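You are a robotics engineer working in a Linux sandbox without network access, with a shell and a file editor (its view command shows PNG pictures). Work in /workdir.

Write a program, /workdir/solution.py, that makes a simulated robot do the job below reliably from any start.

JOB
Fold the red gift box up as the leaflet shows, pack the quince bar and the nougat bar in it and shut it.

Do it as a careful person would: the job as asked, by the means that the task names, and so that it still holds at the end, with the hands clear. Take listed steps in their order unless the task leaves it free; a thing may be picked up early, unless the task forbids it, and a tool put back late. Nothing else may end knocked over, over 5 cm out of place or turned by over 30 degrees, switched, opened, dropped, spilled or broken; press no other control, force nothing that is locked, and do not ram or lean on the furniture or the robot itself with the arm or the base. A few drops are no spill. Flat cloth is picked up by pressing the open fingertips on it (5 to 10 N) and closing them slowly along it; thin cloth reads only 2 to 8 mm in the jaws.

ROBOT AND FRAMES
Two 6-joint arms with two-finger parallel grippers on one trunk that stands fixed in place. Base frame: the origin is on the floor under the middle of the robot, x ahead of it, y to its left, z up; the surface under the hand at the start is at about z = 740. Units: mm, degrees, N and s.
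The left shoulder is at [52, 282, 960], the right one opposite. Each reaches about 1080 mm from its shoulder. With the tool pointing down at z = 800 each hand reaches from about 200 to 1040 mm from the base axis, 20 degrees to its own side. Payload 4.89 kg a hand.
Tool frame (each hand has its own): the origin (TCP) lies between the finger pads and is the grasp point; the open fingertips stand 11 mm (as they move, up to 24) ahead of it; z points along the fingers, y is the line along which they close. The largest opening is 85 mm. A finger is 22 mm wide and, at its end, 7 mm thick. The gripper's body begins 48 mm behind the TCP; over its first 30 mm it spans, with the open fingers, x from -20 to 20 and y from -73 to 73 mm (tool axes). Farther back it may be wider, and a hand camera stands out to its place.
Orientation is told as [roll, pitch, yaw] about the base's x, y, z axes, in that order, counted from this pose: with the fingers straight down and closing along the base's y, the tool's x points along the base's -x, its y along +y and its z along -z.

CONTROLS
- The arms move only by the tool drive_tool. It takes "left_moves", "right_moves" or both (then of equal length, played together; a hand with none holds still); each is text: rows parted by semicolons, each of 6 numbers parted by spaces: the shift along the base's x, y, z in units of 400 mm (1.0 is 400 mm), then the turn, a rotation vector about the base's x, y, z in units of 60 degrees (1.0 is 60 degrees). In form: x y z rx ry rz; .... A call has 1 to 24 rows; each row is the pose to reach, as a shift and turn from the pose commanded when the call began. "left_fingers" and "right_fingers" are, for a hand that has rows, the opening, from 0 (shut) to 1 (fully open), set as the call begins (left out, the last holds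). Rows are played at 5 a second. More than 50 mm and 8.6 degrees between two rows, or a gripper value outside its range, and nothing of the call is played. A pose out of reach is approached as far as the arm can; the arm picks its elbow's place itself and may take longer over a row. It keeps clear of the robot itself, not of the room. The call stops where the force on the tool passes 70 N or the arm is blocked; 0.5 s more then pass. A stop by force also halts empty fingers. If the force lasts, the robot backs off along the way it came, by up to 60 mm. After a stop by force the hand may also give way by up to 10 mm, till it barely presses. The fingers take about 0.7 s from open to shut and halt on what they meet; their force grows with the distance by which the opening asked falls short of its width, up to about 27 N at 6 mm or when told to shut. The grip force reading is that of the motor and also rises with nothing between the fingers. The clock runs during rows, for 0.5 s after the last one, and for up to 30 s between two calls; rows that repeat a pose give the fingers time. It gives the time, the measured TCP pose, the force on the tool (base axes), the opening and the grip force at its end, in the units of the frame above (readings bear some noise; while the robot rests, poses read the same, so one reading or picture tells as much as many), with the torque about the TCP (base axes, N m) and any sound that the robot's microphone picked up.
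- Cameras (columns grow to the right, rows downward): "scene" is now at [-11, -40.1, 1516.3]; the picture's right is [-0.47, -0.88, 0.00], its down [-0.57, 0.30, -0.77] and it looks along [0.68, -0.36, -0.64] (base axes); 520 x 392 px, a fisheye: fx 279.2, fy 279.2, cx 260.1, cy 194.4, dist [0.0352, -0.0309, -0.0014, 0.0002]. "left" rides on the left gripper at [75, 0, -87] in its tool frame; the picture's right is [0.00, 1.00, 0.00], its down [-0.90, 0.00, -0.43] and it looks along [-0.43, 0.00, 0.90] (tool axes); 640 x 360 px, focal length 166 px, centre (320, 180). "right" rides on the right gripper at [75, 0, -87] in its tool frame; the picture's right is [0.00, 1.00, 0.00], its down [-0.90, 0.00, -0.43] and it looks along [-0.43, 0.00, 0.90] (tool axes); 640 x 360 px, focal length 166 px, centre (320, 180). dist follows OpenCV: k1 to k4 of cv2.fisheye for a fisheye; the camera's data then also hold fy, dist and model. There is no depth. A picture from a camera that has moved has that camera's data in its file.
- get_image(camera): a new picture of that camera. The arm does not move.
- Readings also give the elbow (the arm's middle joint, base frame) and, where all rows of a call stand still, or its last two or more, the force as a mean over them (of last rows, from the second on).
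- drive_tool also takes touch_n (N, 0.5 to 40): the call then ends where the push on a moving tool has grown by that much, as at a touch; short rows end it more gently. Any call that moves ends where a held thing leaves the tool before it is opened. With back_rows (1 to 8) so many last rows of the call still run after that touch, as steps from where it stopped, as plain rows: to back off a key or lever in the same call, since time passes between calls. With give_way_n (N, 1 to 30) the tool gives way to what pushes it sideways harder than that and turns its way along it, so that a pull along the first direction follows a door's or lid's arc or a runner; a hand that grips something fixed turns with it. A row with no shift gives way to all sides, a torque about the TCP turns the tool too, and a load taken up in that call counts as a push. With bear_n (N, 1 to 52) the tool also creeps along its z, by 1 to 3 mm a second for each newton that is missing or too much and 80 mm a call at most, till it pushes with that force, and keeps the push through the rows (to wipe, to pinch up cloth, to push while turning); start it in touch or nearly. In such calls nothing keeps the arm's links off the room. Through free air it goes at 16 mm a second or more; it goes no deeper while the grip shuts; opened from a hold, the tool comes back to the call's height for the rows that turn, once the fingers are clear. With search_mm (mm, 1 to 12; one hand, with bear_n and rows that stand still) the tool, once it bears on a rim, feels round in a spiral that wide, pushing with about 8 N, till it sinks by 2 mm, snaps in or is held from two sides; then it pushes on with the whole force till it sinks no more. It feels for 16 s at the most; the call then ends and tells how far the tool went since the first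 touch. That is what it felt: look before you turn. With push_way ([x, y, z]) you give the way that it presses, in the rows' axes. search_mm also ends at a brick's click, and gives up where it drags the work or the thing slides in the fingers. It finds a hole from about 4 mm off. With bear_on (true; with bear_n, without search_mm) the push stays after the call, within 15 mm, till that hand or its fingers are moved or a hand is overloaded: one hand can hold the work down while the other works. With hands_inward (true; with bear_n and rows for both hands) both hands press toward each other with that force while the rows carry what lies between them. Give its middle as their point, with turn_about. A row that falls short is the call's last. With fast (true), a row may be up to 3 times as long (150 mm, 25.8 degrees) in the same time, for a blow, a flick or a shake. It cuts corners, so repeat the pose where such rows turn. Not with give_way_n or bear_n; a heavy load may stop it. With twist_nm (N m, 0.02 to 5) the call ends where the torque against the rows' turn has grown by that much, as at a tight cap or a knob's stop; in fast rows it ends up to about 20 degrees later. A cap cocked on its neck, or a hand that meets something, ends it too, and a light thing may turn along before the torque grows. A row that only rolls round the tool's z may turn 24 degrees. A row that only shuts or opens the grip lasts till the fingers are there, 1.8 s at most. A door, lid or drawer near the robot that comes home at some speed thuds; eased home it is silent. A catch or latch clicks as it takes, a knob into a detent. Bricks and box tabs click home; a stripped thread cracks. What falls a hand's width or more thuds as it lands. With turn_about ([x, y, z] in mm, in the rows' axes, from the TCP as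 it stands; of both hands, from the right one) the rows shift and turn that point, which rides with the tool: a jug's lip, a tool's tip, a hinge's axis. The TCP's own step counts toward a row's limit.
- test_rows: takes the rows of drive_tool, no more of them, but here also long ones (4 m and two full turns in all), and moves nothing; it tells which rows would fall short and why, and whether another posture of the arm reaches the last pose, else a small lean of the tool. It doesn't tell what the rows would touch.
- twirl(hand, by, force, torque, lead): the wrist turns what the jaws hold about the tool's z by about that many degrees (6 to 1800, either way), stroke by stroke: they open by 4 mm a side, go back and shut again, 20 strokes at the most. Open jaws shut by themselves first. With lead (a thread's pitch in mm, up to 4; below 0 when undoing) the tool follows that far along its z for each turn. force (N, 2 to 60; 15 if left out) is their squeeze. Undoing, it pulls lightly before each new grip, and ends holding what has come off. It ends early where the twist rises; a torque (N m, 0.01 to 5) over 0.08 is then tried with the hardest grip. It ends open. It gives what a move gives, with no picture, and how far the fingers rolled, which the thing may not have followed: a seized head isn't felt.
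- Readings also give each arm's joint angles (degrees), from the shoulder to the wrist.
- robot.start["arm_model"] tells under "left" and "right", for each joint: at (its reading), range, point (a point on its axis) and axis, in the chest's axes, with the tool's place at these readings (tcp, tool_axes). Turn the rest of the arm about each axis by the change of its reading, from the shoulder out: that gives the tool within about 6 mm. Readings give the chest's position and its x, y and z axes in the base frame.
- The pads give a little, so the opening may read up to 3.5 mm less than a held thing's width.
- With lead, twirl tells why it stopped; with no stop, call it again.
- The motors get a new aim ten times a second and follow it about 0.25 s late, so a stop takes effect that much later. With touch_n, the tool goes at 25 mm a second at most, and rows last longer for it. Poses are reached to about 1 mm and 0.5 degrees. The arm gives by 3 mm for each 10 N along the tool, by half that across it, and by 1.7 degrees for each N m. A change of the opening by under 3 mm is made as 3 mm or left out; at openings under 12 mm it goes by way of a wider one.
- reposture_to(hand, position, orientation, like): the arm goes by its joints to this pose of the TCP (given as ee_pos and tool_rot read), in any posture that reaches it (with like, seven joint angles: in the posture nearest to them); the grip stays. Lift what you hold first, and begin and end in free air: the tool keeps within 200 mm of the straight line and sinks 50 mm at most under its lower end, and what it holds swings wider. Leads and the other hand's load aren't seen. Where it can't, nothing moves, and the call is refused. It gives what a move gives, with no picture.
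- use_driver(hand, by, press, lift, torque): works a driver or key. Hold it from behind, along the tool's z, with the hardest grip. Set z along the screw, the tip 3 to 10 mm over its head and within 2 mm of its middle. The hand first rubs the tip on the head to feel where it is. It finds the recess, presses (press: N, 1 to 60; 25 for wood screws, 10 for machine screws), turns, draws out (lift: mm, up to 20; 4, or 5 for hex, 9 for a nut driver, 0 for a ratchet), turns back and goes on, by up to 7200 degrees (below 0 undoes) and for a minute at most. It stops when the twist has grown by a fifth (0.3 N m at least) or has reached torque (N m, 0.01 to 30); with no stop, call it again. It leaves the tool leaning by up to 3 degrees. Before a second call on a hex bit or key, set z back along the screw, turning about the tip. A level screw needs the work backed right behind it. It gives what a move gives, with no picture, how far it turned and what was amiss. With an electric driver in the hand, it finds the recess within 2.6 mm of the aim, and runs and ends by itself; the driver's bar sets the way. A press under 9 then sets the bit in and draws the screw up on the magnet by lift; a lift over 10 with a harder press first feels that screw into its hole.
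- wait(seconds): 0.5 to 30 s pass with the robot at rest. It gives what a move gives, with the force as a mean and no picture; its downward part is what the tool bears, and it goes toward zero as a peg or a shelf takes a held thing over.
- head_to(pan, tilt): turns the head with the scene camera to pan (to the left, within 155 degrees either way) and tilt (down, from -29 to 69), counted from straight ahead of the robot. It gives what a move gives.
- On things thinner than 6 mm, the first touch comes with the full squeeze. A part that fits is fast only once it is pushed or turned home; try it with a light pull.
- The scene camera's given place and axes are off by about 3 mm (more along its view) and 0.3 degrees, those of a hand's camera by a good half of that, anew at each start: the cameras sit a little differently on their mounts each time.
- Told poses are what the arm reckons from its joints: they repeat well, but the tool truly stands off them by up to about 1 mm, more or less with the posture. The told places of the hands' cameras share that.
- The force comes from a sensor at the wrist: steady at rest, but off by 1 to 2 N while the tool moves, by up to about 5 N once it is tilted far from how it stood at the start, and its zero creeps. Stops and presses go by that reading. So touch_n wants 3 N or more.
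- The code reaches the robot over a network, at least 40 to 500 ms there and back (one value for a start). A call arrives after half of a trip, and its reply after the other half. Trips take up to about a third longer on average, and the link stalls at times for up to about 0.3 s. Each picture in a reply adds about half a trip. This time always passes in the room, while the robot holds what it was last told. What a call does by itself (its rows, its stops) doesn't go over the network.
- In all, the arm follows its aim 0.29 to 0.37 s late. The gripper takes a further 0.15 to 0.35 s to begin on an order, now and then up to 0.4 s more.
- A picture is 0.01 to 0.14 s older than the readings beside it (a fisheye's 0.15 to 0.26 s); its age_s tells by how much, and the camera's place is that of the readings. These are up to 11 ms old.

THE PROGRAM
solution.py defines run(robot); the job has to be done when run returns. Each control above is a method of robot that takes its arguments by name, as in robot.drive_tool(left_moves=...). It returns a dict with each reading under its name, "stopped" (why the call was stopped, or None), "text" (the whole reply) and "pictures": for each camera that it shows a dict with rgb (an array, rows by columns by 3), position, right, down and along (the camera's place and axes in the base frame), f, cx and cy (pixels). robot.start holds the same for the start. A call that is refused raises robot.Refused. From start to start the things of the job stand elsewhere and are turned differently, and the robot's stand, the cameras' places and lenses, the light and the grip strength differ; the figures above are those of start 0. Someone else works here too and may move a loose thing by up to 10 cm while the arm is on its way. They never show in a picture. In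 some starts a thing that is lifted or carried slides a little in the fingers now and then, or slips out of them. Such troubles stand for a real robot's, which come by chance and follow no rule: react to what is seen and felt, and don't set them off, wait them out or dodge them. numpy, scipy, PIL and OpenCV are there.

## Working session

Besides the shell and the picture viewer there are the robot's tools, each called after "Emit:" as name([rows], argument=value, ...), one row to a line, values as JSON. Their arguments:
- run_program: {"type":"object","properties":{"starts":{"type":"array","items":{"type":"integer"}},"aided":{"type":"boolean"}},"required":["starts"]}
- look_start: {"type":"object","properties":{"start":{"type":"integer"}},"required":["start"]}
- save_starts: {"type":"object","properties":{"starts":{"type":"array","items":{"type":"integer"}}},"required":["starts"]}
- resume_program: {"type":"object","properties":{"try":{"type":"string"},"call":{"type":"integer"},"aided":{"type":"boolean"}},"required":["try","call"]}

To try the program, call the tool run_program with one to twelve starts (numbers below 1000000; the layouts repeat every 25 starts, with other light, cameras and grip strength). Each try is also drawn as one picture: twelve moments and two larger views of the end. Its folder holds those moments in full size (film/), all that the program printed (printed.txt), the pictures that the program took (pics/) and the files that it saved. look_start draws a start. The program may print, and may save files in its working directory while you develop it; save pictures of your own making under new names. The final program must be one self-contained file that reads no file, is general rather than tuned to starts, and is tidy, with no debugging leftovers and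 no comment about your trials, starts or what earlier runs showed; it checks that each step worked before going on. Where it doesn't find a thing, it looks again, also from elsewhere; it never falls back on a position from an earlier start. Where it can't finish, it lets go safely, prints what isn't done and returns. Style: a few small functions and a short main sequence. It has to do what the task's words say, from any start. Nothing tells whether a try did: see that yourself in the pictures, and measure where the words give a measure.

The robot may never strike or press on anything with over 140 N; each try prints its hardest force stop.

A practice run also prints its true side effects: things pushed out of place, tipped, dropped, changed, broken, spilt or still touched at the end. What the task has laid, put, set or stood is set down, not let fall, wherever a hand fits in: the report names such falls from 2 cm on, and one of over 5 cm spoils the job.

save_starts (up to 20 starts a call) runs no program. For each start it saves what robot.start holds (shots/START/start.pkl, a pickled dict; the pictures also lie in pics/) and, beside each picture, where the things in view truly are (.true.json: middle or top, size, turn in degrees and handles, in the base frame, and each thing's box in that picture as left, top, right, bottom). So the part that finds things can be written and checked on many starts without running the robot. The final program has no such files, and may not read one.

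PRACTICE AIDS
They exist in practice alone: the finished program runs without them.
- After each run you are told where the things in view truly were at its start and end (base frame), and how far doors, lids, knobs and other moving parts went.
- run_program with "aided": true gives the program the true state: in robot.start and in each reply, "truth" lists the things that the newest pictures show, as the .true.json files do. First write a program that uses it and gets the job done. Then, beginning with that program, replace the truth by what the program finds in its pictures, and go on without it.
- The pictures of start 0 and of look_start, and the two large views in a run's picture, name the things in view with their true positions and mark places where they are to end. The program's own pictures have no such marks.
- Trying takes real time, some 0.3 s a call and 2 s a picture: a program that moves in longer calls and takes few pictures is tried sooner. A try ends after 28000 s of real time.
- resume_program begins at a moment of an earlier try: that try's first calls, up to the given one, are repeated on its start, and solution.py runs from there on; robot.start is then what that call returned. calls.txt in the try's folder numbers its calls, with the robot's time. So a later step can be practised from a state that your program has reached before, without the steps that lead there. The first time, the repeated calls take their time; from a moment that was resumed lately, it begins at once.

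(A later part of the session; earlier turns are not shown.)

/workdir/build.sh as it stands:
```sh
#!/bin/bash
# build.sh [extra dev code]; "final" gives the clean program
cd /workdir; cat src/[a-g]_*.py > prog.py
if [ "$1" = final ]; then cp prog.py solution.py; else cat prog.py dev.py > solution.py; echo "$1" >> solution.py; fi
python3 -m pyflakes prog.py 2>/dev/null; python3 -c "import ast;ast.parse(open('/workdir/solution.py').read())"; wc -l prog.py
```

```bash
cd /workdir && cat src/a_base.py src/b_arms.py src/c_vision.py
```

```text
"""Fold the flat gift box, pack the two bars in it and shut it.

Poses are 4x4 matrices. The box frame lies on the table under the middle of the box's base, with x along
the box and y towards the lid. Flaps that lie flat cannot be picked up, so the blank is first slid to the
table's edge, where the fingers get under it. Every crease is bent well past square because it springs back.
"""
from collections import namedtuple
from itertools import product

import cv2
import numpy as np
from scipy import ndimage
from scipy.sparse.csgraph import dijkstra
from scipy.spatial.transform import Rotation

RIGHT, LEFT = 1, -1
HANDS = {RIGHT: 'right', LEFT: 'left'}
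X, Y, Z = np.eye(3)
TABLE = 740.0
CARD = 1.8


class Trouble(Exception):
    """A step could not be done."""


# ---------------------------------------------------------------- geometry

def vec(*values):
    return np.array(values, float)


def sin(degrees):
    return np.sin(np.radians(degrees))


def cos(degrees):
    return np.cos(np.radians(degrees))


def unit(v):
    return v / np.linalg.norm(v, axis=-1, keepdims=True)


def wrap(degrees, period=360):
    return (degrees + period / 2) % period - period / 2


def turn(axis, degrees):
    return Rotation.from_rotvec(np.multiply.outer(np.radians(degrees), axis)).as_matrix()


def pose(axes, origin):
    matrix = np.zeros(np.shape(axes)[:-2] + (4, 4))
    matrix[..., :3, :3], matrix[..., :3, 3], matrix[..., 3, 3] = axes, origin, 1
    return matrix


def hinge(point, axis, degrees):
    axes = turn(axis, degrees)
    return pose(axes, point - axes @ point)


def frame(place):
    """The frame of a thing that stands on the table at (x, y, yaw); takes arrays of places too."""
    place = np.asarray(place, float)
    axes = turn(Z, place[..., 2].ravel()).reshape(place.shape[:-1] + (3, 3))
    return pose(axes, place * (1, 1, 0) + TABLE * Z)


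def apply(matrix, points):
    return points @ matrix[..., :3, :3].swapaxes(-1, -2) + matrix[..., None, :3, 3]


def raised(matrix, height):
    return pose(np.eye(3), height * Z) @ matrix


def grid(*ranges):
    return np.stack(np.meshgrid(*ranges, indexing='ij'), -1).reshape(-1, len(ranges))


def both_ways(span, step):
    count = int(span / step + .5)
    return step * np.arange(-count, count + 1)


# ---------------------------------------------------------------- the blank

def mirrored(corners, x=1, y=1):
    return np.array(corners, float) * (x, y)


def rectangle(x0, x1, y0, y1):
    return np.array([(x0, y0), (x1, y0), (x1, y1), (x0, y1)], float)


def blank_panels():
    """name: (parent, a point of the crease, its axis, corners in the flat blank)"""
    ear = [(88.3, 58.5), (139, 59.5), (140, 98.5), (116, 112.3), (88.3, 114)]
    wing = [(82.5, 119), (95, 121.5), (116, 139), (134.5, 165), (134.5, 202.5), (82.5, 220.5)]
    tuck = [(78.5, 225.5), (78.5, 257), (72, 273), (57, 279.5)]
    inner = [(155.5, -53.5), (215.5, -50.5), (215.5, 50.5), (155.5, 53.5)]
    panels = {'base': (None, None, None, rectangle(-90.5, 90.5, -56, 56)),
              'front': ('base', -56 * Y, -X, rectangle(-88.3, 88.3, -116, -56)),
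              'back': ('base', 56 * Y, X, rectangle(-88.3, 88.3, 56, 116)),
              'lid': ('back', 116 * Y, X, rectangle(-82.5, 82.5, 116, 225.5)),
              'tuck': ('lid', 225.5 * Y, X, np.vstack([tuck, mirrored(tuck[::-1], -1)]))}
    for s in HANDS:
        panels['front ear', s] = ('front', s * 88.3 * X, -s * Y, mirrored(ear, s, -1))
        panels['back ear', s] = ('back', s * 88.3 * X, -s * Y, mirrored(ear, s))
        panels['wing', s] = ('lid', s * 82.5 * X, -s * Y, mirrored(wing, s))
        panels['outer', s] = ('base', s * 90.5 * X, -s * Y, mirrored(rectangle(90.5, 153, -56, 56), s))
        panels['inner', s] = (('outer', s), s * 153 * X, -s * Y, mirrored(inner, s))
    return panels


PANELS = blank_panels()


def border(corners, height, spacing):
    """Points along a level polygon's edges, and their outward normals."""
    following = np.roll(corners, -1, axis=0)
    sense = np.sign(np.sum(corners[:, 0] * following[:, 1] - corners[:, 1] * following[:, 0]))
    points, normals = [], []
    for a, b in zip(corners, following):
        count = max(1, round(np.linalg.norm(b - a) / spacing))
        points += [(*(a + (b - a) * (i + .5) / count), height) for i in range(count)]
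        normals += [sense * np.cross(unit(vec(*(b - a), 0)), Z)] * count
    return np.array(points), np.array(normals)


def folding(name, folds):
    """Takes a panel from the flat blank to where it stands with the creases at these angles."""
    parent, point, axis, _ = PANELS[name]
    if parent is None:
        return np.eye(4)
    return folding(parent, folds) @ hinge(point + Z * CARD / 2, axis, folds.get(name, 0))


BORDERS = {name: border(panel[3], CARD / 2, 8) for name, panel in PANELS.items()}


def box_outline(folds, without=()):
    """Points along the panels' edges and their normals, with the creases at these angles."""
    matrices = {name: folding(name, folds) for name in PANELS if name not in without}
    return (np.vstack([apply(matrix, BORDERS[name][0]) for name, matrix in matrices.items()]),
            np.vstack([BORDERS[name][1] @ matrix[:3, :3].T for name, matrix in matrices.items()]))


# ---------------------------------------------------------------- the arms

SHOULDER = vec(60, -420, 960)
JOINT_RANGES = np.array([(-170, 170), (-95, 112), (2, 164), (-66, 273), (12, 168), (-175, 175)])
HAND_BALLS = np.array([(0, 0, 10), (0, 45, -60), (0, -45, -60), (75, 0, -100), (0, 0, -105), (0, 0, -175)])
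BALL_RADII = vec(14, 22, 22, 25, 44, 42, 44, 44, 44, 42, 42, 50)

# Poses to pass for each hand, finger openings, mm per row, and seconds to stay at the end.
Move = namedtuple('Move', 'paths grip step pause', defaults=({}, 45, 0))


def dot(a, b):
    return np.sum(a * b, -1)


def posture(side, tool):
    """Joint angles for tool poses, the reach to spare in mm, and the middles of balls that cover the arm."""
    flip = vec(1, side, 1)
    ahead, across = tool[..., :3, 2] * flip, tool[..., :3, 0] * flip
    wrist = tool[..., :3, 3] * flip - 242 * ahead - SHOULDER
    radius = np.maximum(np.hypot(wrist[..., 0], wrist[..., 1]), 134)
    q1 = np.arctan2(wrist[..., 1], wrist[..., 0]) - np.arcsin(134 / radius)
    out = np.cos(q1)[..., None] * X + np.sin(q1)[..., None] * Y
    normal = np.cross(Z, out)
    link = unit(np.cross(ahead, normal))
    bend = wrist - 100 * link
    end = bend - 134 * normal
    length = np.linalg.norm(end, axis=-1)
    q3 = np.arccos(np.clip((length ** 2 - 425 ** 2 - 392 ** 2) / (2 * 425 * 392), -1, 1))
    q2 = np.arctan2(dot(end, out), end[..., 2]) - np.arctan2(392 * np.sin(q3), 425 + 392 * np.cos(q3))
    q4 = q2 + q3 + np.pi / 2 - np.arctan2(dot(link, out), link[..., 2])
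    q6 = np.arctan2(-dot(across, np.cross(ahead, link)), -dot(across, link))
    elbow = 425 * (np.sin(q2)[..., None] * out + np.cos(q2)[..., None] * Z)
    balls = np.stack([wrist, bend, end, .75 * end + .25 * elbow, .5 * (end + elbow), elbow], -2)
    joints = np.degrees(np.stack([q1, q2, q3, q4, np.arccos(dot(ahead, normal)), q6], -1))
    return joints, 812 - length, np.concatenate([apply(tool, HAND_BALLS), (balls + SHOULDER) * flip], -2)


def between(side, start, end, shares):
    """Poses on the straight way; the hand rolls the way round that its last joint allows."""
    swing = Rotation.from_matrix(end[:3, :3] @ start[:3, :3].T).as_rotvec(degrees=True)

    def straight(t):
        return pose(turn(swing, t) @ start[:3, :3], start[:3, 3] + np.outer(t, end[:3, 3] - start[:3, 3]))

    roll = posture(side, straight(np.linspace(0, 1, 13)))[0][:, 5]
    unwind = side * (roll[-1] - np.unwrap(roll, period=360)[-1])
    return straight(shares) @ pose(turn(Z, unwind * shares), 0)


def rows_through(starts, paths, step, twist=8):
    """Rows for both hands, in step with each other, that lead through the poses of their paths."""
    count = max(map(len, paths.values()), default=1)
    stops = {s: [starts[s], *paths.get(s, [])] for s in HANDS}
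    stops = {s: stops[s] + stops[s][-1:] * (count + 1 - len(stops[s])) for s in HANDS}
    rows = {s: [] for s in HANDS}
    for i in range(count):
        needed = 1
        for s in HANDS:
            way = between(s, *stops[s][i:i + 2], np.linspace(0, 1, 9))
            swing = Rotation.from_matrix(way[1:, :3, :3] @ way[:-1, :3, :3].swapaxes(1, 2)).magnitude().max()
            needed = max(needed, np.linalg.norm(way[-1, :3, 3] - way[0, :3, 3]) / step, 8 * np.degrees(swing) / twist)
        for s in HANDS:
            rows[s] += list(between(s, *stops[s][i:i + 2], np.linspace(0, 1, int(needed + .999) + 1)[1:]))
    return rows


class Arms:
    """Drives both hands to absolute poses."""

    def __init__(self, robot):
        self.robot, self.reading = robot, robot.start
        self.told = {s: self.measured(s) for s in HANDS}
        self.aim = dict(self.told)

    def measured(self, side):
        axes = Rotation.from_euler('xyz', self.reading[HANDS[side] + '_tool_rot'], degrees=True).as_matrix()
        return pose(axes * (-1, 1, -1), self.reading[HANDS[side] + '_ee_pos'])

    def width(self, side):
        return self.reading[HANDS[side] + '_gripper_width']

    def lift_force(self, side):
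        return self.reading[HANDS[side] + '_ft_force'][2]

    def pictures(self, *cameras):
        return [self.robot.get_image(camera=camera)['pictures'][camera] for camera in cameras]

    def play(self, moves, base=np.eye(4)):
        for move in moves:
            self.go({s: [base @ p for p in path] for s, path in move.paths.items()}, *move[1:])

    def go(self, paths, grip={}, step=45, pause=0):
        rows = rows_through(self.aim, paths, step)
        rows = {s: rows[s] + rows[s][-1:] * round(pause * 5) for s in HANDS}
        for _ in range(len(rows[LEFT]) // 20 + 6):
            rows = rows_through(self.told, rows, 49, 8.5)
            done = self.send({s: rows[s][:20] for s in HANDS}, grip)
            rows, grip = {s: rows[s][done:] for s in HANDS}, {}
            if not rows[LEFT]:
                return
        raise Trouble('the hands kept stopping')

    def send(self, rows, grip):
        """Plays one call's rows and returns how many of them are done."""
        order = {HANDS[s] + '_fingers': width / 85 for s, width in grip.items()}
        for s, hand in HANDS.items():
            poses, told = np.array(rows[s]), self.told[s]
            turns = Rotation.from_matrix(poses[:, :3, :3] @ told[:3, :3].T).as_rotvec(degrees=True)
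            table = np.hstack([(poses[:, :3, 3] - told[:3, 3]) / 400, turns / 60])
            order[hand + '_moves'] = ';'.join(' '.join(f'{v:.5f}' for v in row) for row in table)
        self.reading = self.robot.drive_tool(**order)
        text, stopped = self.reading['text'], self.reading['stopped']
        self.aim = {s: rows[s][-1] for s in HANDS}
        self.told = {s: self.measured(s) if stopped or f'{hand} hand out of reach' in text else self.aim[s]
                     for s, hand in HANDS.items()}
        if stopped and 'left the tool' in text:
            return int(text.split('in row ')[1].split()[0]) - 1
        if stopped or any(np.linalg.norm((self.told[s] - self.aim[s])[:3, 3]) > 20 for s in HANDS):
            self.aim = dict(self.told)
            raise Trouble(stopped or 'a pose was out of reach')
        return len(rows[LEFT])


# ---------------------------------------------------------------- seeing

def sample(picture, image, points):
    """The image's values where these points show in the picture; NaN where they do not."""
    axes = np.array([picture['right'], picture['down'], picture['along']])
    x, y, z = np.moveaxis((points - picture['position']) @ axes.T, -1, 0)
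    if picture.get('model') == 'fisheye':
        radius = np.hypot(x, y) + 1e-9
        angle = np.minimum(np.arctan2(radius, z), 1.4)
        scale = angle * np.polyval([*picture['dist'][::-1], 1], angle ** 2) / radius
    else:
        scale = 1 / np.maximum(z, 1e-3)
    row = picture['cy'] + picture.get('fy', picture['f']) * y * scale - .5
    column = picture['cx'] + picture['f'] * x * scale - .5
    return ndimage.map_coordinates(image, [row, column], order=1, cval=np.nan)


def tinted(pictures, tint):
    """Each picture with how much of a tint its pixels have; the black grippers are left unknown."""
    views = []
    for picture in pictures:
        rgb = cv2.GaussianBlur(picture['rgb'].astype(np.float32), (0, 0), .8)
        light = rgb.max(axis=2)
        image = tint(*np.moveaxis(rgb, 2, 0) / (light + 10))
        image[light < .22 * np.percentile(light, 85)] = np.nan
        views.append((picture, image))
    return views


def red(r, g, b):
    return np.clip((r - g - np.maximum(g - b, 0)) / .4, 0, 1)


def yellow(r, g, b):
    return np.clip((np.minimum(r, g * 1.2) - b) / .6, 0, 1)


def green(r, g, b):
    return np.clip((g - r) / .35, 0, 1)


def greenish(r, g, b):
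    return g / (r + .02)


def pale(r, g, b):
    return np.clip((b - .3) / .4, 0, 1)


def contrast(views, outline, frames, depth):
    """For each frame, by how much the tint falls across the outline, as a mean over its points."""
    points, normals = outline
    reach = normals * depth * np.resize([1, .35, .7], len(points))[:, None]
    inside, outside = apply(frames, points - reach), apply(frames, points + reach)
    return sum(np.nan_to_num(sample(*view, inside) - sample(*view, outside)).mean(-1) for view in views)


def fit(views, outline, guess, span, swing, step):
    """The place (x, y, yaw) round the guess where the outline fits best, and its contrast there."""
    per_mm = 45 / np.linalg.norm(outline[0][:, :2], axis=1).max()
    while True:
        places = guess + grid(both_ways(span, step), both_ways(span, step), both_ways(swing, step * per_mm))
        some = tuple(part[::4 if step > 6 else 1] for part in outline)
        scores = np.concatenate([contrast(views, some, frame(chunk), max(4, 1.3 * step))
                                 for chunk in np.array_split(places, len(places) // 2000 + 1)])
        guess = places[scores.argmax()]
        if step < .6:
            return guess, scores.max()
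        span, swing, step = 1.3 * step, 1.3 * step * per_mm, step / 3


Bar = namedtuple('Bar', 'name length width height tint slot')
BARS = Bar('quince bar', 95, 40, 18, yellow, -27), Bar('nougat bar', 90, 36, 17, green, 30)
BOARD = 8


def bar_outline(bar, floor):
    """The bar's upper and lower edges, and those of its white label."""
    corners = rectangle(-.5, .5, -.5, .5) * (bar.length, bar.width)
    label = border(corners * (.6, .8), floor + bar.height, 3)
    parts = border(corners, floor + bar.height, 6), border(corners, floor, 6), (label[0], -label[1])
    return tuple(map(np.vstack, zip(*parts)))


def find_edge(pictures, box, yaw=None):
    """The table's edge between the robot and the box, as a place with y pointing onto the table."""
    views = tinted(pictures, pale)
    line = np.outer(both_ways(330, 10), X), np.tile(-Y, (67, 1))
    yaws, distances = grid(np.arange(-160, -20, 1.) if yaw is None else [yaw], np.arange(-30, 400, 5.)).T
    places = np.stack([box[0] + distances * sin(yaws), box[1] - distances * cos(yaws), yaws], -1)
    return fit(views, line, places[contrast(views, line, frame(places), 10).argmax()], 4, 1.5, 2)
```

```bash
cd /workdir && cat src/d_room.py src/e_moves.py src/f_plan.py
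```

```text
# ---------------------------------------------------------------- the room

class Room:
    """The table top and what else stands on it, from one picture, as maps of distances."""
    CELL, CORNER, SHAPE = 10, vec(100, -800), (130, 160)
    LOW, TALL = 28, 280

    def __init__(self, picture, box, edge, bars):
        cells = self.CORNER + self.CELL * grid(*map(np.arange, self.SHAPE)).reshape(*self.SHAPE, 2)
        points = np.dstack([cells, np.full(self.SHAPE, TABLE)])
        hue, card = (sample(*tinted([picture], tint)[0], points) for tint in (greenish, red))
        beyond = apply(np.linalg.inv(frame(edge)), points)[..., 1] > 0
        round_blank = self.hull((apply(frame(box), box_outline({})[0])[:, :2] - self.CORNER) / self.CELL)
        blank = ndimage.binary_dilation(ndimage.binary_dilation(round_blank) & (card > .4))
        near = ndimage.binary_dilation(round_blank, iterations=8) & ~round_blank & beyond
        bare = (np.abs(hue / np.nanmedian(hue[near]) - 1.04) < .1) & beyond
        patches = ndimage.label(ndimage.binary_opening(bare, iterations=2))[0]
        top = self.hull(np.argwhere(np.isin(patches, patches[near & (patches > 0)]) | blank & beyond))
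        things = ndimage.binary_erosion(top, iterations=2) & ~bare & ~blank
        things = ndimage.binary_opening(things, np.ones((3, 3)))
        board = np.linalg.norm(cells - np.mean(bars, 0)[:2], axis=-1) < 150
        self.maps = {'low': self.distances(things & board), 'tall': self.distances(things & ~board),
                     'rim': self.distances(beyond & ~top)}
        self.edge = edge

    def hull(self, cells):
        corners = cv2.convexHull(np.round(cells[:, ::-1]).astype(np.int32))
        return cv2.fillConvexPoly(np.zeros(self.SHAPE, np.uint8), corners, 1) > 0

    def distances(self, mask):
        mask[0, 0] = True
        return self.CELL * np.where(mask, .5 - ndimage.distance_transform_edt(mask),
                                    ndimage.distance_transform_edt(~mask) - .5)

    def distance(self, name, points):
        cells = np.moveaxis((points[..., :2] - self.CORNER) / self.CELL, -1, 0)
        return ndimage.map_coordinates(self.maps[name], cells, order=1, mode='nearest')

    def inland(self, points):
        """How far points lie inside the table's edges."""
        edge = frame(self.edge)
        return np.minimum((points - edge[:3, 3]) @ edge[:3, 1], self.distance('rim', points))

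    def gap(self, points):
        """How far points are from the other things on the table."""
        height = points[..., 2] - TABLE
        return np.minimum(np.maximum(self.distance('low', points), height - self.LOW),
                          np.maximum(self.distance('tall', points), height - self.TALL))

    def leeway(self, tools):
        """The least room in mm that the hands have at these poses: in reach, joints and clearance."""
        rooms, balls = [], []
        for side, poses in tools.items():
            joints, spare, middles = posture(side, poses)
            travel = np.ptp(JOINT_RANGES, axis=1) / 2 - np.abs(wrap(joints - JOINT_RANGES.mean(1)))
            over_table = np.maximum(middles[..., 2] - TABLE, -self.inland(middles))
            rooms += [spare, 3 * travel.min(-1), (self.gap(middles) - BALL_RADII).min(-1),
                      (over_table - BALL_RADII)[..., 4:].min(-1)]
            balls.append(middles.astype(np.float32))
        if len(balls) == 2:
            apart = np.linalg.norm(balls[0][..., :, None, :] - balls[1][..., None, :, :], axis=-1)
            rooms.append((apart - BALL_RADII - BALL_RADII[:, None]).min((-1, -2)))
        return np.min(rooms, 0)

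    def leeway_for(self, moves, places):
        """For each place of the box, the least room that the hands have in these moves."""
        stops = [{s: watch(s) for s in HANDS}]
        for move in moves:
            for i in range(max(map(len, move.paths.values()), default=0)):
                stops.append({**stops[-1], **{s: path[min(i, len(path) - 1)] for s, path in move.paths.items()}})
        tools = {s: np.array([stop[s] for stop in stops]) for s in HANDS}
        return np.array([self.leeway({s: box @ tools[s] for s in HANDS}).min() for box in frame(places)])


# ---------------------------------------------------------------- motions, in the box frame

def tip(width):
    """How far the fingertips stand ahead of the grasp point at this opening."""
    return np.interp(width, [0, 25, 40, 55, 70, 85], [24, 24, 22.6, 20.1, 16.4, 11])


def lean(x, y, camera):
    """Axes of a hand that leans by x and y per unit of height, with its camera to the given side."""
    ahead = -unit(vec(x, y, 1))
    across = unit(camera - ahead * (camera @ ahead))
    return np.array([across, np.cross(ahead, across), ahead]).T


def tool(point, axes, pad=(0, 0, 24)):
    """The pose that puts a point of the hand, by default its shut fingertips, at the point."""
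    return pose(axes, vec(*point) - axes @ vec(*pad))


def watch(side):
    """Where a hand waits, with the whole box in its camera's view."""
    return pose(lean(side * .43, -.38, vec(side * .75, -.66, 0)), (side * 114, -100, 202))


def home(side, *via):
    return Move({side: [*via, watch(side)]})


def aside(side):
    return Move({side: [pose(np.eye(3), (side * 110, 0, 10)) @ watch(side)]})


SEATS = {'wing': (120.5, 122, 15, 4.5), 'back': (152.5, 64.5, 11, 11),
         'front': (152.5, -64.5, 11, -11), 'lid': (94.5, 228.5, 11, 11)}
SEAT_PAIRS = [('wing', 'wing'), ('wing', 'front'), ('front', 'wing'), ('back', 'front'), ('front', 'back'),
              ('lid', 'front'), ('front', 'lid')]
CAGES = [{RIGHT: (right, way, way * a), LEFT: (left, -way, -way * b)}
         for (right, left), way, a, b in product(SEAT_PAIRS, (1, -1), (1, -1), (1, -1))]


def seat_pose(seat, height, out=0):
    """A shut finger that stands in, or a little out of, an inner corner of the blank's outline."""
    name, end, camera = seat
    x, y, out_x, out_y = SEATS[name]
    return tool((end * (x + out * out_x), y + out * out_y, height), lean(0, 0, camera * X))


def behind_back(angle, gap=0, base=np.eye(4)):
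    """The right fingertips behind the back wall, which stands at this angle to the table."""
    slope = np.interp(angle, [45, 55, 70, 140], [2.06, 1.64, 1.1, 1])
    axes, normal = lean(slope, slope * .83, Z), vec(0, -sin(angle), cos(angle))
    point = base[:3] @ (78, 56, 1, 1) + 45 * vec(0, cos(angle), sin(angle)) - (1 + gap) * normal
    return tool(point, axes, (11 * np.sign(axes[:, 0] @ normal), 7 * np.sign(axes[:, 1] @ normal), 24))


def way_behind(angle, base=np.eye(4)):
    """From the waiting place round the wing to behind the back wall."""
    near = behind_back(angle, 12, base)
    beside = pose(np.eye(3), (110, 15, 15)) @ near
    return [tool((200, 20, 160), lean(1, .4, vec(.3, -1, 1))), beside, near]


def raise_back(edge):
    """The open left hand rocks the blank on the table's edge, so that the right gets behind the back wall."""
    def rocked(angle):
        return edge @ hinge(0 * X, X, angle) @ np.linalg.inv(edge)

    def clamp(angle, height):
        return rocked(angle) @ tool((30, -58, height), lean(0, 0, -X), (0, 0, tip(85)))

    entry, shares = way_behind(42, rocked(42)), np.linspace(0, 1, 10)
    yield Move({RIGHT: entry[:1]}, {RIGHT: 0, LEFT: 85})
    yield Move({LEFT: [clamp(0, 60), clamp(0, 8)]})
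    yield Move({LEFT: [clamp(0, -1.5)]}, step=4)
    yield Move({LEFT: [clamp(angle, -1.5) for angle in range(5, 46, 5)]}, pause=.2)
    yield Move({RIGHT: entry[1:]})
    yield Move({LEFT: [clamp(45 * (1 - t), -1.5 - 5 * t) for t in shares],
                RIGHT: [behind_back(46 + 24 * t, 0, rocked(42 * (1 - t))) for t in shares]})
    yield Move({RIGHT: [behind_back(angle) for angle in (80, 90, 100, 112)]}, pause=8)
    yield Move({RIGHT: [behind_back(angle) for angle in (95, 80, 68)] + way_behind(65)[::-1]})
    yield Move({LEFT: [clamp(0, 10)]}, step=10)
    yield home(LEFT, clamp(0, 70))
    yield home(RIGHT)


def on_strip(side, height):
    """A shut finger on the outer side wall, which still lies flat."""
    return tool((side * 138, side * 20, height), lean(.5 if side == RIGHT else -.7, 0, side * X), (11, 0, 24))


def pin_strip(side):
    yield Move({side: [on_strip(side, 70), on_strip(side, 9)]}, {side: 0})
    yield Move({side: [on_strip(side, -7)]}, step=5)


def crease_back(now, end):
    yield from pin_strip(LEFT)
    yield Move({RIGHT: way_behind(now)}, {RIGHT: 0})
    yield Move({RIGHT: [behind_back(angle) for angle in np.linspace(now, end, 10)]}, pause=15)
    yield Move({RIGHT: [behind_back(angle) for angle in np.linspace(end, 88, 6)] + way_behind(85)[::-1]})
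    yield home(RIGHT)
    yield home(LEFT, on_strip(LEFT, 70))


def under_front(angle, radius=50):
    point = 55, -56 - radius * cos(angle) - sin(angle), 1 + radius * sin(angle) - cos(angle)
    return tool(point, lean(0, -1.19, -Y), (-11, 0, 24))


def crease_front(now, end):
    """The left fingertips lift the front wall from below the table's edge."""
    yield from pin_strip(RIGHT)
    yield Move({LEFT: [under_front(50, 130), under_front(20, 85), under_front(now - 9, 82)]}, {LEFT: 0})
    yield Move({LEFT: [under_front(now - 12)]}, step=15)
    yield Move({LEFT: [under_front(angle) for angle in np.linspace(now, end, 11)]}, pause=15)
    yield home(LEFT, *[under_front(angle) for angle in np.linspace(end, 60, 6)], under_front(50, 110))
    yield home(RIGHT, on_strip(RIGHT, 70))


def on_wall(side, height=33):
    """The fingers astride the front wall, by which a hand holds the box."""
    return tool((side * (30 + height / 2), -56, height), lean(side * .5, 0, side * X))


def take_wall(side):
    yield Move({side: [on_wall(side, 100), on_wall(side)]}, {side: 45})
    yield Move({}, {side: 0}, pause=.6)


def leave_wall(side):
    yield Move({}, {side: 45}, pause=.4)
    yield home(side, on_wall(side, 100))


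EAR_PATHS = {1: np.array([(-45, 48, 1.1, 0), (0, 44, 1.1, -.1), (45, 40, .9, -.35), (90, 36, .5, -.42), (145, 36, .2, -.45)]),
             -1: np.array([(-45, 45, .3, -.3), (20, 40, .3, -.1), (90, 36, .2, 0), (145, 38, .1, 0)])}


def fold_ear(side, wall, end):
    """A shut finger sweeps an ear of the back wall (1) or of the front wall (-1) round into the box."""
    def at(angle, height=14, out=0):
        radius, x, y = (np.interp(angle, EAR_PATHS[wall][:, 0], column) for column in EAR_PATHS[wall][:, 1:].T)
        point = side * (88.3 + (radius + out) * cos(angle)), wall * (56 - (radius + out) * sin(angle)), height
        return tool(point, lean(side * x, y, -Y))

    approach = [at(15, 110, 55), at(-45, 70, 35)] if wall > 0 else [at(-45, 90)]
    yield Move({side: approach + [at(-45)]}, {side: 0})
    yield Move({side: [at(angle) for angle in np.linspace(-45, end, 12)]}, pause=1)
    yield Move({side: [at(angle) for angle in np.linspace(end, 50, 6)] + [at(45, 85, 15)]})


def right_back(side):
    """Pushes a wing forward, which brings the back wall upright again."""
    def at(x, y, z):
        return tool((side * x, y, z), lean(side * .8, 0, -Y))

    yield Move({side: [at(175, 20, 120), at(175, 105, 110), at(105, 105, 95)]}, {side: 0})
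    yield Move({side: [at(105, 54, 95)]}, step=15, pause=.4)
    yield Move({side: [at(105, 85, 95), at(175, 85, 110), at(175, 20, 120)]})


def lock_side(side):
    """Raises a side wall, turns the inner wall down over the ears and squeezes its tabs home."""
    def rolled(angle):
        return hinge(-side * 92 * X, Y, -side * angle) @ on_wall(-side)

    def at(x, z, slope, width=0):
        axes = lean(side * slope, 0, -Y)
        return tool((side * x, -12, z), axes, (0, -width / 2 * np.sign(axes[0, 1] * side), tip(width)))

    arc = [at(90.5 + r * cos(a), r * sin(a), slope) for r, a, slope in ((100, 32, .8), (97, 50, .75), (95, 65, .65), (95, 78, .5))]
    yield Move({side: [at(232, 100, .5)]}, {side: 0})
    yield Move({side: [at(232, 70, .55), at(228, 34, .6)], -side: [rolled(6), rolled(12)]})
    yield Move({side: [at(188, 26, .75), *arc], -side: [rolled(12), rolled(4), rolled(0)]}, step=25)
    yield Move({side: [at(110, 95, .36, 50)]}, {side: 50}, pause=.4)
    yield Move({side: [at(85, 100, .36, 50), at(62, 92, .36, 50), at(50, 68, .36, 50), at(50, 45, .3, 50), at(53, 28, .1, 50)]},
               step=20)
    yield Move({side: [at(70, 22, 0, 28)]}, {side: 28}, pause=.4)
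    yield Move({side: [at(88.5, 15, 0)]}, pause=.2)
    yield Move({}, {side: 0}, pause=1)
    yield Move({}, {side: 30}, pause=.4)
    yield home(side, at(88.5, 110, .2))


GRIP_HEIGHT, CARRY_HEIGHT = 6, 82


def over_bar(bar, height, ahead=0):
    """The fingers round a bar that lies along x, their tips at this height."""
    return tool((ahead, 0, height), lean(-.2, 0, -X), (0, 0, tip(bar.width)))


def over_slot(bar, height, ahead=0):
    """The same where the bar is to lie, across the box."""
    return pose(turn(Z, 90), (bar.slot, 1, 0)) @ over_bar(bar, height, ahead)


def gate(side, height):
    """A pose beside the box, by which the hand gets round the open lid."""
    return tool((side * 220, -60, height), lean(0, -.2, -Y))


def put_bar(side, bar, slid=0):
    yield Move({side: [over_slot(bar, CARRY_HEIGHT, -slid), over_slot(bar, 24, -slid)]}, step=20)
    yield Move({side: [over_slot(bar, CARD + GRIP_HEIGHT, -slid)]}, step=6, pause=.2)
    yield Move({}, {side: bar.width + 6}, pause=.4)
    yield Move({side: [over_slot(bar, 60, -slid), over_slot(bar, 110, -20)]}, step=30)


def fold_tuck(side, end=116):
    def at(angle, x=63):
        axes = turn(X, angle) @ np.array([Z, np.cross(-side * X, Z), -side * X]).T
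        return tool(vec(side * x, 56, 170.5) + turn(X, angle) @ (38 * Z), axes)

    yield Move({side: [at(0, 135), at(0)]}, {side: 50})
    yield Move({}, {side: 0}, pause=.6)
    yield Move({side: [at(angle) for angle in np.linspace(0, end, 7)]}, pause=.2)
    yield Move({side: [at(90), at(62)]})
    yield Move({}, {side: 25}, pause=.4)
    yield Move({side: [at(62, 160)]})


def fold_wing(side):
    """One finger turns the wing in, and then both squeeze it flat against the lid."""
    def at(x, y, width=55):
        return tool((side * x, y + width / 2, 112), lean(side * 1.43, 0, side * X), (0, 0, tip(width)))

    yield Move({side: [at(175, 30), at(165, 84), at(120, 84)]}, {side: 55})
    yield Move({side: [at(120, 62), at(112, 40), at(98, 28), at(78, 24), at(54, 28)]}, step=20)
    yield Move({side: [at(54, 54.5, 0)]}, {side: 0}, pause=.8)
    yield Move({}, {side: 55}, pause=.4)
    yield home(side, at(80, 26), at(140, 26))


def shut_lid(side):
    """The other hand holds the box down. This one, astride lid and tuck, steers the tuck in and presses."""
    def on_rim(height):
        return tool((-side * 87.5, -8, height), lean(-side * .58, 0, -side * X), (-11, 0, tip(50)))

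    def astride(angle, tilt, width=33, lift=0):
        axes = turn(X, tilt) @ lean(0, 0, side * X)
        point = vec(side * 25, 56, 61) + turn(X, angle) @ (0, 1 + lift, 80.5)
        return tool(point, axes, (0, width / 2 * np.sign(axes[1, 1]), tip(width)))

    behind = astride(0, -22, 85, 32)
    yield Move({-side: [on_rim(110), on_rim(72)]}, {-side: 50})
    yield Move({-side: [on_rim(56.5)]}, step=5)
    yield Move({side: [tool((side * 40, -20, 235), lean(side * .1, 0, side * X)), raised(behind, 65), behind]}, {side: 85})
    yield Move({side: [astride(angle, -22, 85) for angle in (5, 20, 34)]}, step=20)
    for angle, tilt, width in (40, -18, 56), (44, -2, 48), (48, 13, 40), (52, 27, 33):
        yield Move({side: [astride(angle, tilt, width)]}, {side: width}, pause=.2)
    yield Move({side: [astride(60, 35), astride(68, 43)]}, step=10, pause=.2)
    yield Move({side: [astride(71, 15), astride(75, -18)]}, step=10)
    yield Move({side: [astride(85, -15), astride(90, -15), astride(94, -15)]}, step=8, pause=5)
    yield Move({side: [raised(astride(94, -15), 60)]}, step=15)
    yield home(side)
    yield home(-side, on_rim(110))


# ---------------------------------------------------------------- where to work

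INSET = 60
FOLDED_WALLS = {'front': 90, 'back': 90}
CAGE_POSES = {s: np.array([seat_pose(cage[s], 0, 1) for cage in CAGES]) for s in HANDS}


def apart(a, b):
    """How far two places are apart, in mm; a degree counts as three."""
    gap = np.subtract(a, b)
    return np.hypot(np.linalg.norm(gap[..., :2], axis=-1), 3 * wrap(gap[..., 2]))


def way(start, end):
    return np.linspace(start, (*end[:2], start[2] + wrap(end[2] - start[2])), 9)


def box_leeway(room, places, folds):
    """For each place, the room that the box has: to other things, and against tipping off the table."""
    frames = frame(places)
    gaps = room.gap(apply(frames, box_outline(folds)[0][::2])).min(-1)
    return np.minimum(gaps, room.inland(apply(frames, vec(0, 0 if folds else 55, 0)[None])[:, 0]) - 45)


def can_slide(room, start, end, folds):
    leeway = box_leeway(room, way(start, end), folds)
    return leeway.min() >= min(8, leeway[0] - 3, leeway[-1] - 3)


def cage_leeway(room, places):
    """For each pair of finger seats and each place of the blank, the room that the hands have."""
    tools = {s: frame(places) @ CAGE_POSES[s][:, None] for s in HANDS}
    return np.min([room.leeway(tools), *(room.inland(poses[..., :3, 3]) - 10 for poses in tools.values())], 0)


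def plan_stroke(room, start, goal):
    """The first stop, and the finger seats for it, on the cheapest chain of straight slides to the goal."""
    random = np.random.default_rng(0)
    line = way(start, goal)
    stops = line[0] + random.random((700, 1)) * (line[-1] - line[0]) + random.normal(0, (60, 60, 10), (700, 3))
    stops = np.vstack([start, goal, stops[box_leeway(room, stops, {}) > 8][:300]])
    at_stops = cage_leeway(room, stops)
    leeway = np.max([np.minimum.outer(row, row) for row in at_stops], 0)
    lengths, seats = apart(stops[:, None], stops), {}
    for _ in range(1500):
        costs = np.where(leeway > 2, 1 + lengths / 300 + 8 / np.clip(leeway, 2, 25), 0)
        following = dijkstra(costs, indices=1, return_predecessors=True)[1]
        if following[0] < 0:
            break
        i = 0
        while (i, following[i]) in seats:
            i = following[i]
        if i == 1:
            return stops[following[0]], seats[0, following[0]]
        j = following[i]
        along = cage_leeway(room, way(stops[i], stops[j])).min(1) if can_slide(room, stops[i], stops[j], {}) else 0 * X
        leeway[i, j] = leeway[j, i] = along.max()
        seats[i, j] = CAGES[np.minimum(along, 20).argmax()]
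    raise Trouble('the hands cannot slide the blank to the edge of the table')


def plan_station(room, box):
    """The place at the table's edge, with the front wall over it, that leaves the most room for both walls."""
    spots = apply(frame(room.edge), grid(both_ways(500, 10), [INSET], [0]))
    places = spots * (1, 1, 0) + room.edge[2] * Z
    moves = [*raise_back(pose(np.eye(3), -INSET * Y)), *crease_back(60, 151), *crease_front(0, 140), *take_wall(LEFT)]
    leeway = np.min([room.leeway_for(moves, places), box_leeway(room, places, {}) - 5,
                     cage_leeway(room, places).max(0)], 0)
    return places[np.argmax(np.minimum(leeway, 24) - .02 * apart(places, box))]


def plan_bench(room, box, holder, moves):
    """The nearest place on the table with room for these moves, to which the holding hand can draw the box."""
    places = box + grid(both_ways(250, 25), both_ways(250, 25), both_ways(50, 10))
    places = places[(box_leeway(room, places, FOLDED_WALLS) > 15) & (room.inland(frame(places)[:, :3, 3]) > 95)]
    merit = np.minimum(room.leeway_for(moves, places), 25) - .03 * apart(places, box)
    for place in places[np.argsort(-merit)]:
        if can_slide(room, box, place, FOLDED_WALLS) and room.leeway_for(take_wall(holder), way(box, place)).min() > 0:
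            return place
    return box
```

```bash
cd /workdir && cat src/g_steps.py dev.py
```

```text
# ---------------------------------------------------------------- the job

LID_PARTS = ['lid', 'tuck', *product(['wing'], HANDS)]
SEEN_BOX, SEEN_BAR, SEEN_EDGE = .06, .06, .2


class Job:
    """The hands, and what is known of the work: where the box is and how its creases stand."""

    def __init__(self, robot):
        self.arms = Arms(robot)
        self.folds, self.bars = {}, {}
        self.place = self.room = self.holder = self.pictures = self.views = None

    def play(self, moves):
        self.arms.play(moves, frame(self.place))

    def overview(self):
        """Pictures of the table with the hands out of the way, the head turned further each time."""
        self.arms.go({s: [pose(lean(0, 0, -X), (400, -s * 520, TABLE + 290))] for s in HANDS})
        for pan in 0, -30, 30:
            self.arms.robot.head_to(pan=pan, tilt=48)
            yield from self.arms.pictures('scene')

    def look(self):
        """Finds the box anew, and tells by how much it stood off its known place."""
        self.pictures = self.arms.pictures('left', 'right')
        self.views, before = tinted(self.pictures, red), self.place
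        rough, score = fit(self.views, box_outline(self.folds), before, 120, 30, 10)
        if score < SEEN_BOX:
            rough, score = fit(tinted(self.arms.pictures('scene'), red), box_outline(self.folds), before, 250, 60, 14)
            if score < SEEN_BOX / 2:
                raise Trouble('the box is not to be seen')
            self.place = rough
        else:
            self.place = fit(self.views, box_outline(self.folds, LID_PARTS if self.folds else ()), rough, 5, 2, 2)[0]
        return apart(self.place, before)

    def find(self):
        """Looks from the waiting places until the box stays where it is known to be."""
        for _ in range(4):
            self.play([Move({s: [watch(s)] for s in HANDS if s != self.holder},
                            {s: 85 for s in HANDS if s != self.holder}, pause=.2)])
            if self.look() < 25:
                return
        raise Trouble('the box keeps moving')

    def measure(self, name, low=-10, high=130):
        """The angle at which a crease stood in the last look."""
        angles = np.arange(low, high + 1, 2.)
        scores = [contrast(self.views, box_outline({**self.folds, name: angle}), frame(self.place), 4) for angle in angles]
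        return angles[np.argmax(scores)]

    def hold(self, side, moves):
        """Takes the box by its front wall and draws it to where there is room for the moves."""
        if self.holder != side:
            self.release()
            self.find()
            self.holder = side
            self.play(take_wall(side))
        moves = [*take_wall(side), *moves, *leave_wall(side), *take_wall(-side)]
        bench = plan_bench(self.room, self.place, side, moves)
        if apart(bench, self.place) > 0:
            frames = frame(way(self.place, bench)[1:])
            self.arms.go({side: list(frames @ on_wall(side)), -side: list(frames @ watch(-side))}, step=20)
            self.place = bench
            self.find()

    def release(self):
        if self.holder:
            holder, self.holder = self.holder, None
            self.play(leave_wall(holder))

    def back_off(self):
        """Opens the hands and draws them out of whatever they are in."""
        self.holder = None
        out = {s: self.arms.aim[s] @ pose(np.eye(3), -70 * Z) for s in HANDS}
        up = {s: raised(out[s], max(0, TABLE + 200 - out[s][2, 3])) for s in HANDS}
        for move in Move({}, {s: max(45, self.arms.width(s)) for s in HANDS}, pause=.6), \
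                Move({s: [out[s], up[s]] for s in HANDS}, step=20):
            try:
                self.arms.play([move])
            except Trouble:
                pass


def survey(job):
    """Finds the blank, the bars, the table's edge and everything that is in the way."""
    anywhere = vec(680, 0, 0)
    for picture in job.overview():
        job.place, score = fit(tinted([picture], red), box_outline({}), anywhere, 350, 180, 18)
        edge, edge_score = find_edge([picture], job.place)
        found = {bar: fit(tinted([picture], bar.tint), bar_outline(bar, BOARD), anywhere, 420, 90, 8) for bar in BARS}
        if score > SEEN_BOX and edge_score > SEEN_EDGE and all(score > SEEN_BAR for _, score in found.values()):
            job.bars = {bar: found[bar][0] for bar in BARS}
            job.room = Room(picture, job.place, edge, list(job.bars.values()))
            return
    raise Trouble('the blank, the bars or the edge of the table are not to be seen')


def watch_blank(job):
    """Looks at the blank, however it is turned, from the robot's side, and at the table's edge with it."""
    for _ in range(4):
        middle = (frame(job.place) @ (0, 40, 0, 1))[:2]
        job.arms.play([Move({s: [watch(s)] for s in HANDS}, {s: 85 for s in HANDS}, pause=.2)], frame((*middle, -100)))
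        if job.look() < 40:
            break
    edge, score = find_edge(job.pictures, job.place, job.room.edge[2])
    if score > SEEN_EDGE:
        job.room.edge = edge


def slide(job, stop, cage):
    """Stands a shut finger of each hand in a corner of the blank's outline, and carries the blank along."""
    def seats(place, height, out):
        return {s: [frame(place) @ seat_pose(cage[s], height, out)] for s in HANDS}

    job.arms.go(seats(job.place, 60, 1), {s: 0 for s in HANDS}, pause=.2)
    if job.look() > 15:
        return
    job.arms.go(seats(job.place, 7, 1), step=25)
    job.arms.go(seats(job.place, -3.5, 1), step=4)
    job.arms.go(seats(job.place, -3.5, 0), step=6)
    frames = frame(way(job.place, stop)[1:])
    job.arms.go({s: list(frames @ seat_pose(cage[s], -3.5)) for s in HANDS}, step=14, pause=.2)
    job.place = stop
    job.arms.go({s: seats(stop, -3.5, .3)[s] + seats(stop, 70, .6)[s] for s in HANDS})


def slide_to_edge(job):
    """Brings the blank to the table's edge; returns that edge in the box frame."""
    watch_blank(job)
    station = plan_station(job.room, job.place)
    for _ in range(9):
        edge = frame(job.room.edge)
        station = station * (1, 1, 0) + job.room.edge[2] * Z + edge[:3, 1] * (INSET - (station - edge[:3, 3]) @ edge[:3, 1])
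        along, across, _ = (job.place - station) @ edge[:3, :3]
        if abs(along) < 12 and abs(across) < 4.5 and abs(wrap(job.place[2] - station[2])) < 2.5:
            return np.linalg.inv(frame(job.place)) @ edge
        slide(job, *plan_stroke(job.room, job.place, station))
        watch_blank(job)
    raise Trouble('the blank does not follow the fingers')


def crease(job, name, motion, end, enough):
    """Bends a crease, further each time, till it stays at an angle that is enough."""
    for _ in range(3):
        job.play(motion(job.folds.get(name, 0), end))
        job.folds[name] = 88
        job.find()
        job.folds[name] = job.measure(name)
        if job.folds[name] >= enough:
            return
        end += min(10, 1.5 * (90 - job.folds[name]))
    raise Trouble(f'the {name} does not stay up')


def fold_walls(job):
    for _ in range(3):
        edge = slide_to_edge(job)
        job.play(raise_back(edge))
        job.folds['back'] = 58
        job.find()
        job.folds['back'] = job.measure('back')
        if job.folds['back'] > 35:
            break
        job.folds.clear()
    else:
        raise Trouble('the back wall does not come up')
    crease(job, 'back', crease_back, 148, 80)
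    crease(job, 'front', crease_front, 143, 78)


def fold_ears(job):
    for side in RIGHT, LEFT:
        job.hold(-side, [*fold_ear(side, 1, 152), *fold_ear(side, -1, 145)])
        job.play([*fold_ear(side, 1, 152), *fold_ear(side, -1, 145)])
        job.folds.update({('back ear', side): 88, ('front ear', side): 88, 'front': 90})
        job.find()


def fold_sides(job):
    for side in LEFT, RIGHT:
        job.hold(-side, [*right_back(side), *lock_side(side)])
        if job.measure('back') < 86:
            job.play(right_back(side))
        job.play(lock_side(side))
        job.folds.update({('outer', side): 90, ('inner', side): 180, 'back': 88})
        job.find()
        if job.measure(('outer', side)) < 75:
            raise Trouble('a side wall does not lock')


def see_bar(job, side, bar, guess, floor, span):
    views = tinted(job.arms.pictures(HANDS[side]), bar.tint)
    place, score = fit(views, bar_outline(bar, floor), guess, span, min(span, 90), 3 if span < 30 else 7)
    return place if score > SEEN_BAR else None


def pick(job, side, bar):
    """Finds the bar from above and grips it; tells whether it did."""
    place = job.bars[bar]
    for _ in range(4):
        floor = BOARD if job.room.distance('low', place[None])[0] < 0 else 0
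        options = place + np.outer((0, 180), Z)
        hovers = frame(options) @ over_bar(bar, 100)
        rolls = posture(side, hovers)[0][:, 5] - posture(side, job.arms.aim[side])[0][5]
        place = options[np.argmax(np.minimum(job.room.leeway({side: hovers}), 20) - .05 * np.abs(rolls))]
        job.arms.go({side: [frame(place) @ over_bar(bar, 100)]}, {side: 85}, pause=.2)
        seen = see_bar(job, side, bar, place, floor, 140)
        if seen is None:
            return False
        seen[2] = place[2] + wrap(seen[2] - place[2], 180)
        place, moved = seen, apart(seen, place)
        job.bars[bar] = place
        if moved < 12:
            job.arms.play([Move({side: [over_bar(bar, 40)]}, {side: bar.width + 24}),
                           Move({side: [over_bar(bar, floor + GRIP_HEIGHT)]}, step=8, pause=.2),
                           Move({}, {side: bar.width - 8}, pause=.6),
                           Move({side: [over_bar(bar, CARRY_HEIGHT)]}, step=15)], frame(place))
            return True
    return False


def pack(job, bar, side=RIGHT):
    def in_hand():
        return job.arms.width(side) > bar.width - 5.5

    def in_slot(floor):
        """How far the bar lies from its place, along and across; None if it is not there."""
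        slot = (frame(job.place) @ (bar.slot, 1, 0, 1))[:3] * (1, 1, 0) + (job.place[2] + 90) * Z
        seen = see_bar(job, side, bar, slot, floor, 24)
        return seen if seen is None else (seen - slot) @ frame(slot)[:3, :3]

    for _ in range(4):
        job.play([aside(-side), Move({side: [gate(side, 130)]})])
        if not pick(job, side, bar):
            continue
        if in_hand():
            job.play([Move({side: [gate(side, CARRY_HEIGHT), over_slot(bar, CARRY_HEIGHT, -15), over_slot(bar, CARRY_HEIGHT)]}, step=35)])
        if in_hand():
            off = in_slot(CARRY_HEIGHT - GRIP_HEIGHT)
            job.play(put_bar(side, bar, 0 if off is None else off[0]))
            if in_slot(CARD) is not None:
                return
    raise Trouble(f'the {bar.name} is not in the box')


def pack_bars(job):
    job.hold(LEFT, [*leave_wall(LEFT), aside(LEFT), *(move for bar in BARS for move in put_bar(RIGHT, bar)), home(RIGHT)])
    job.release()
    for bar in BARS:
        job.find()
        pack(job, bar)


def fold_flaps(job):
    job.hold(RIGHT, [*fold_tuck(LEFT), *fold_wing(LEFT)])
    job.play([*fold_tuck(LEFT), *fold_wing(LEFT)])
    job.folds.update({'tuck': 60, ('wing', LEFT): 92})
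    job.hold(LEFT, [*fold_wing(RIGHT), *leave_wall(LEFT), *shut_lid(LEFT)])
    job.play(fold_wing(RIGHT))
    job.folds['wing', RIGHT] = 92


def close_lid(job):
    job.release()
    job.find()
    job.play(shut_lid(LEFT))
    job.folds.update({'lid': 90, 'tuck': 90})
    job.find()
    if job.measure('lid', 0, 94) < 82:
        raise Trouble('the lid does not stay shut')


STEPS = [('find the things', survey), ('fold up the back and front walls', fold_walls), ('fold the ears in', fold_ears),
         ('fold and lock the side walls', fold_sides), ('pack the bars', pack_bars),
         ("fold the lid's wings and tuck flap", fold_flaps), ('shut the lid', close_lid)]


def run(robot):
    job = Job(robot)
    for index, (_, step) in enumerate(STEPS):
        try:
            step(job)
        except (Trouble, robot.Refused) as trouble:
            job.back_off()
            print(f'Stopped: {trouble}. Not done:', ', '.join(name for name, _ in STEPS[index:]))
            return
    print('The box is folded, packed and shut.')

# ======================= dev hooks =======================
import pickle, time as _time
np.set_printoptions(precision=1,suppress=True,linewidth=250)
TRUTH={}; LOG=open('log.txt','w'); STATE={}
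def log(*a): print(*a,file=LOG,flush=True)
def _pictures(self,*cams):
    out=[]
    for c in cams:
        r=self.robot.get_image(camera=c); out.append(r['pictures'][c])
        if c!='right' or len(cams)==1: TRUTH.clear()
        TRUTH.update({t['name'].replace('red gift box ',''):t for t in r.get('truth',[])})
    return out
Arms.pictures=_pictures
def true_place():
    b=TRUTH.get('red gift box')
    if not b: return None
    yaw=b['yaw']
    for a,c in(('left inner wall','right inner wall'),):
        if a in TRUTH and c in TRUTH and abs(TRUTH.get('left outer wall',{}).get('now',9))<3 and abs(TRUTH.get('right outer wall',{}).get('now',9))<3:
            d=np.subtract(TRUTH[c]['centre'],TRUTH[a]['centre']); yaw=yaw+wrap(np.degrees(np.arctan2(d[1],d[0]))-yaw,180)
    return vec(*b['centre'][:2],yaw)
def angles(): return ' '.join('%s=%.0f'%(''.join(w[0] for w in n.split()),t['now']) for n,t in sorted(TRUTH.items()) if abs(t.get('now',0))>2.5)
_look=Job.look
def look(self):
    before=self.place; m=_look(self); t=true_place()
    sc=contrast(self.views,box_outline(self.folds),frame(self.place),4)
    e=None if t is None else (self.place-t)@frame(t)[:3,:3]
    if e is not None: e[2]=wrap(e[2])
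    log('  t%d look'%self.arms.reading['time'],self.place,'moved %.0f'%m,'q%.2f'%sc,'err',e,angles())
    STATE.setdefault('looks',[]).append((self.arms.reading['time'],dict(self.folds),self.place,{k:{a:b for a,b in v.items() if a in('now','centre','yaw')} for k,v in TRUTH.items()},[{k:v for k,v in p.items() if k!='rgb'} for p in self.pictures]))
    pickle.dump(STATE['looks'],open('looks.pkl','wb'))
    return m
Job.look=look
_measure=Job.measure
def measure(self,name,*a):
    v=_measure(self,name,*a); log('    measure',name,v); return v
Job.measure=measure
_send=Arms.send
def send(self,rows,grip):
    try: return _send(self,rows,grip)
    finally:
        extra=[l for l in self.reading['text'].split('\n') if l and 'as much as was asked' not in l and 'so far' not in l and not l.startswith(('left_','right_','time','chest','head','left joints','right joints'))]
        if extra: log('   >>',self.reading['time'],' | '.join(extra)[:230])
Arms.send=send
def traced(name,after=None):
    f=globals()[name]
    def g(*a,**k):
        r=f(*a,**k); log('  ',name,*(after(a,r) if after else [r])); return r
    globals()[name]=g
traced('plan_station'); traced('plan_bench',lambda a,r:[r,'%.0f'%a[0].leeway_for(a[3],r[None])[0]])
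traced('plan_stroke',lambda a,r:[r[0],list(r[1].values())]); traced('find_edge',lambda a,r:['%.1f d%.1f q%.2f'%(r[0][2],r[0][:2]@frame(r[0])[:2,1],r[1])])
traced('see_bar',lambda a,r:[a[2].name,r,[(t['centre'],t['yaw'],t.get('tilt')) for n,t in TRUTH.items() if n==a[2].name],'w',a[0].arms.width(1)])
def staged(name,f):
    def g(job):
        log(name); f(job)
        pickle.dump({k:v for k,v in job.__dict__.items() if k in('folds','place','holder')}|{'room':job.room.__dict__,'bars':[job.bars[b] for b in BARS],'t':job.arms.reading['time']},open('state_%s.pkl'%f.__name__,'wb'))
        if f.__name__==LAST: raise Trouble('dev stop')
    return name,g
LAST=None
STEPS=[staged(*s) for s in STEPS]
```

```bash
cd /workdir && ./build.sh
```

```text
1072 prog.py
```

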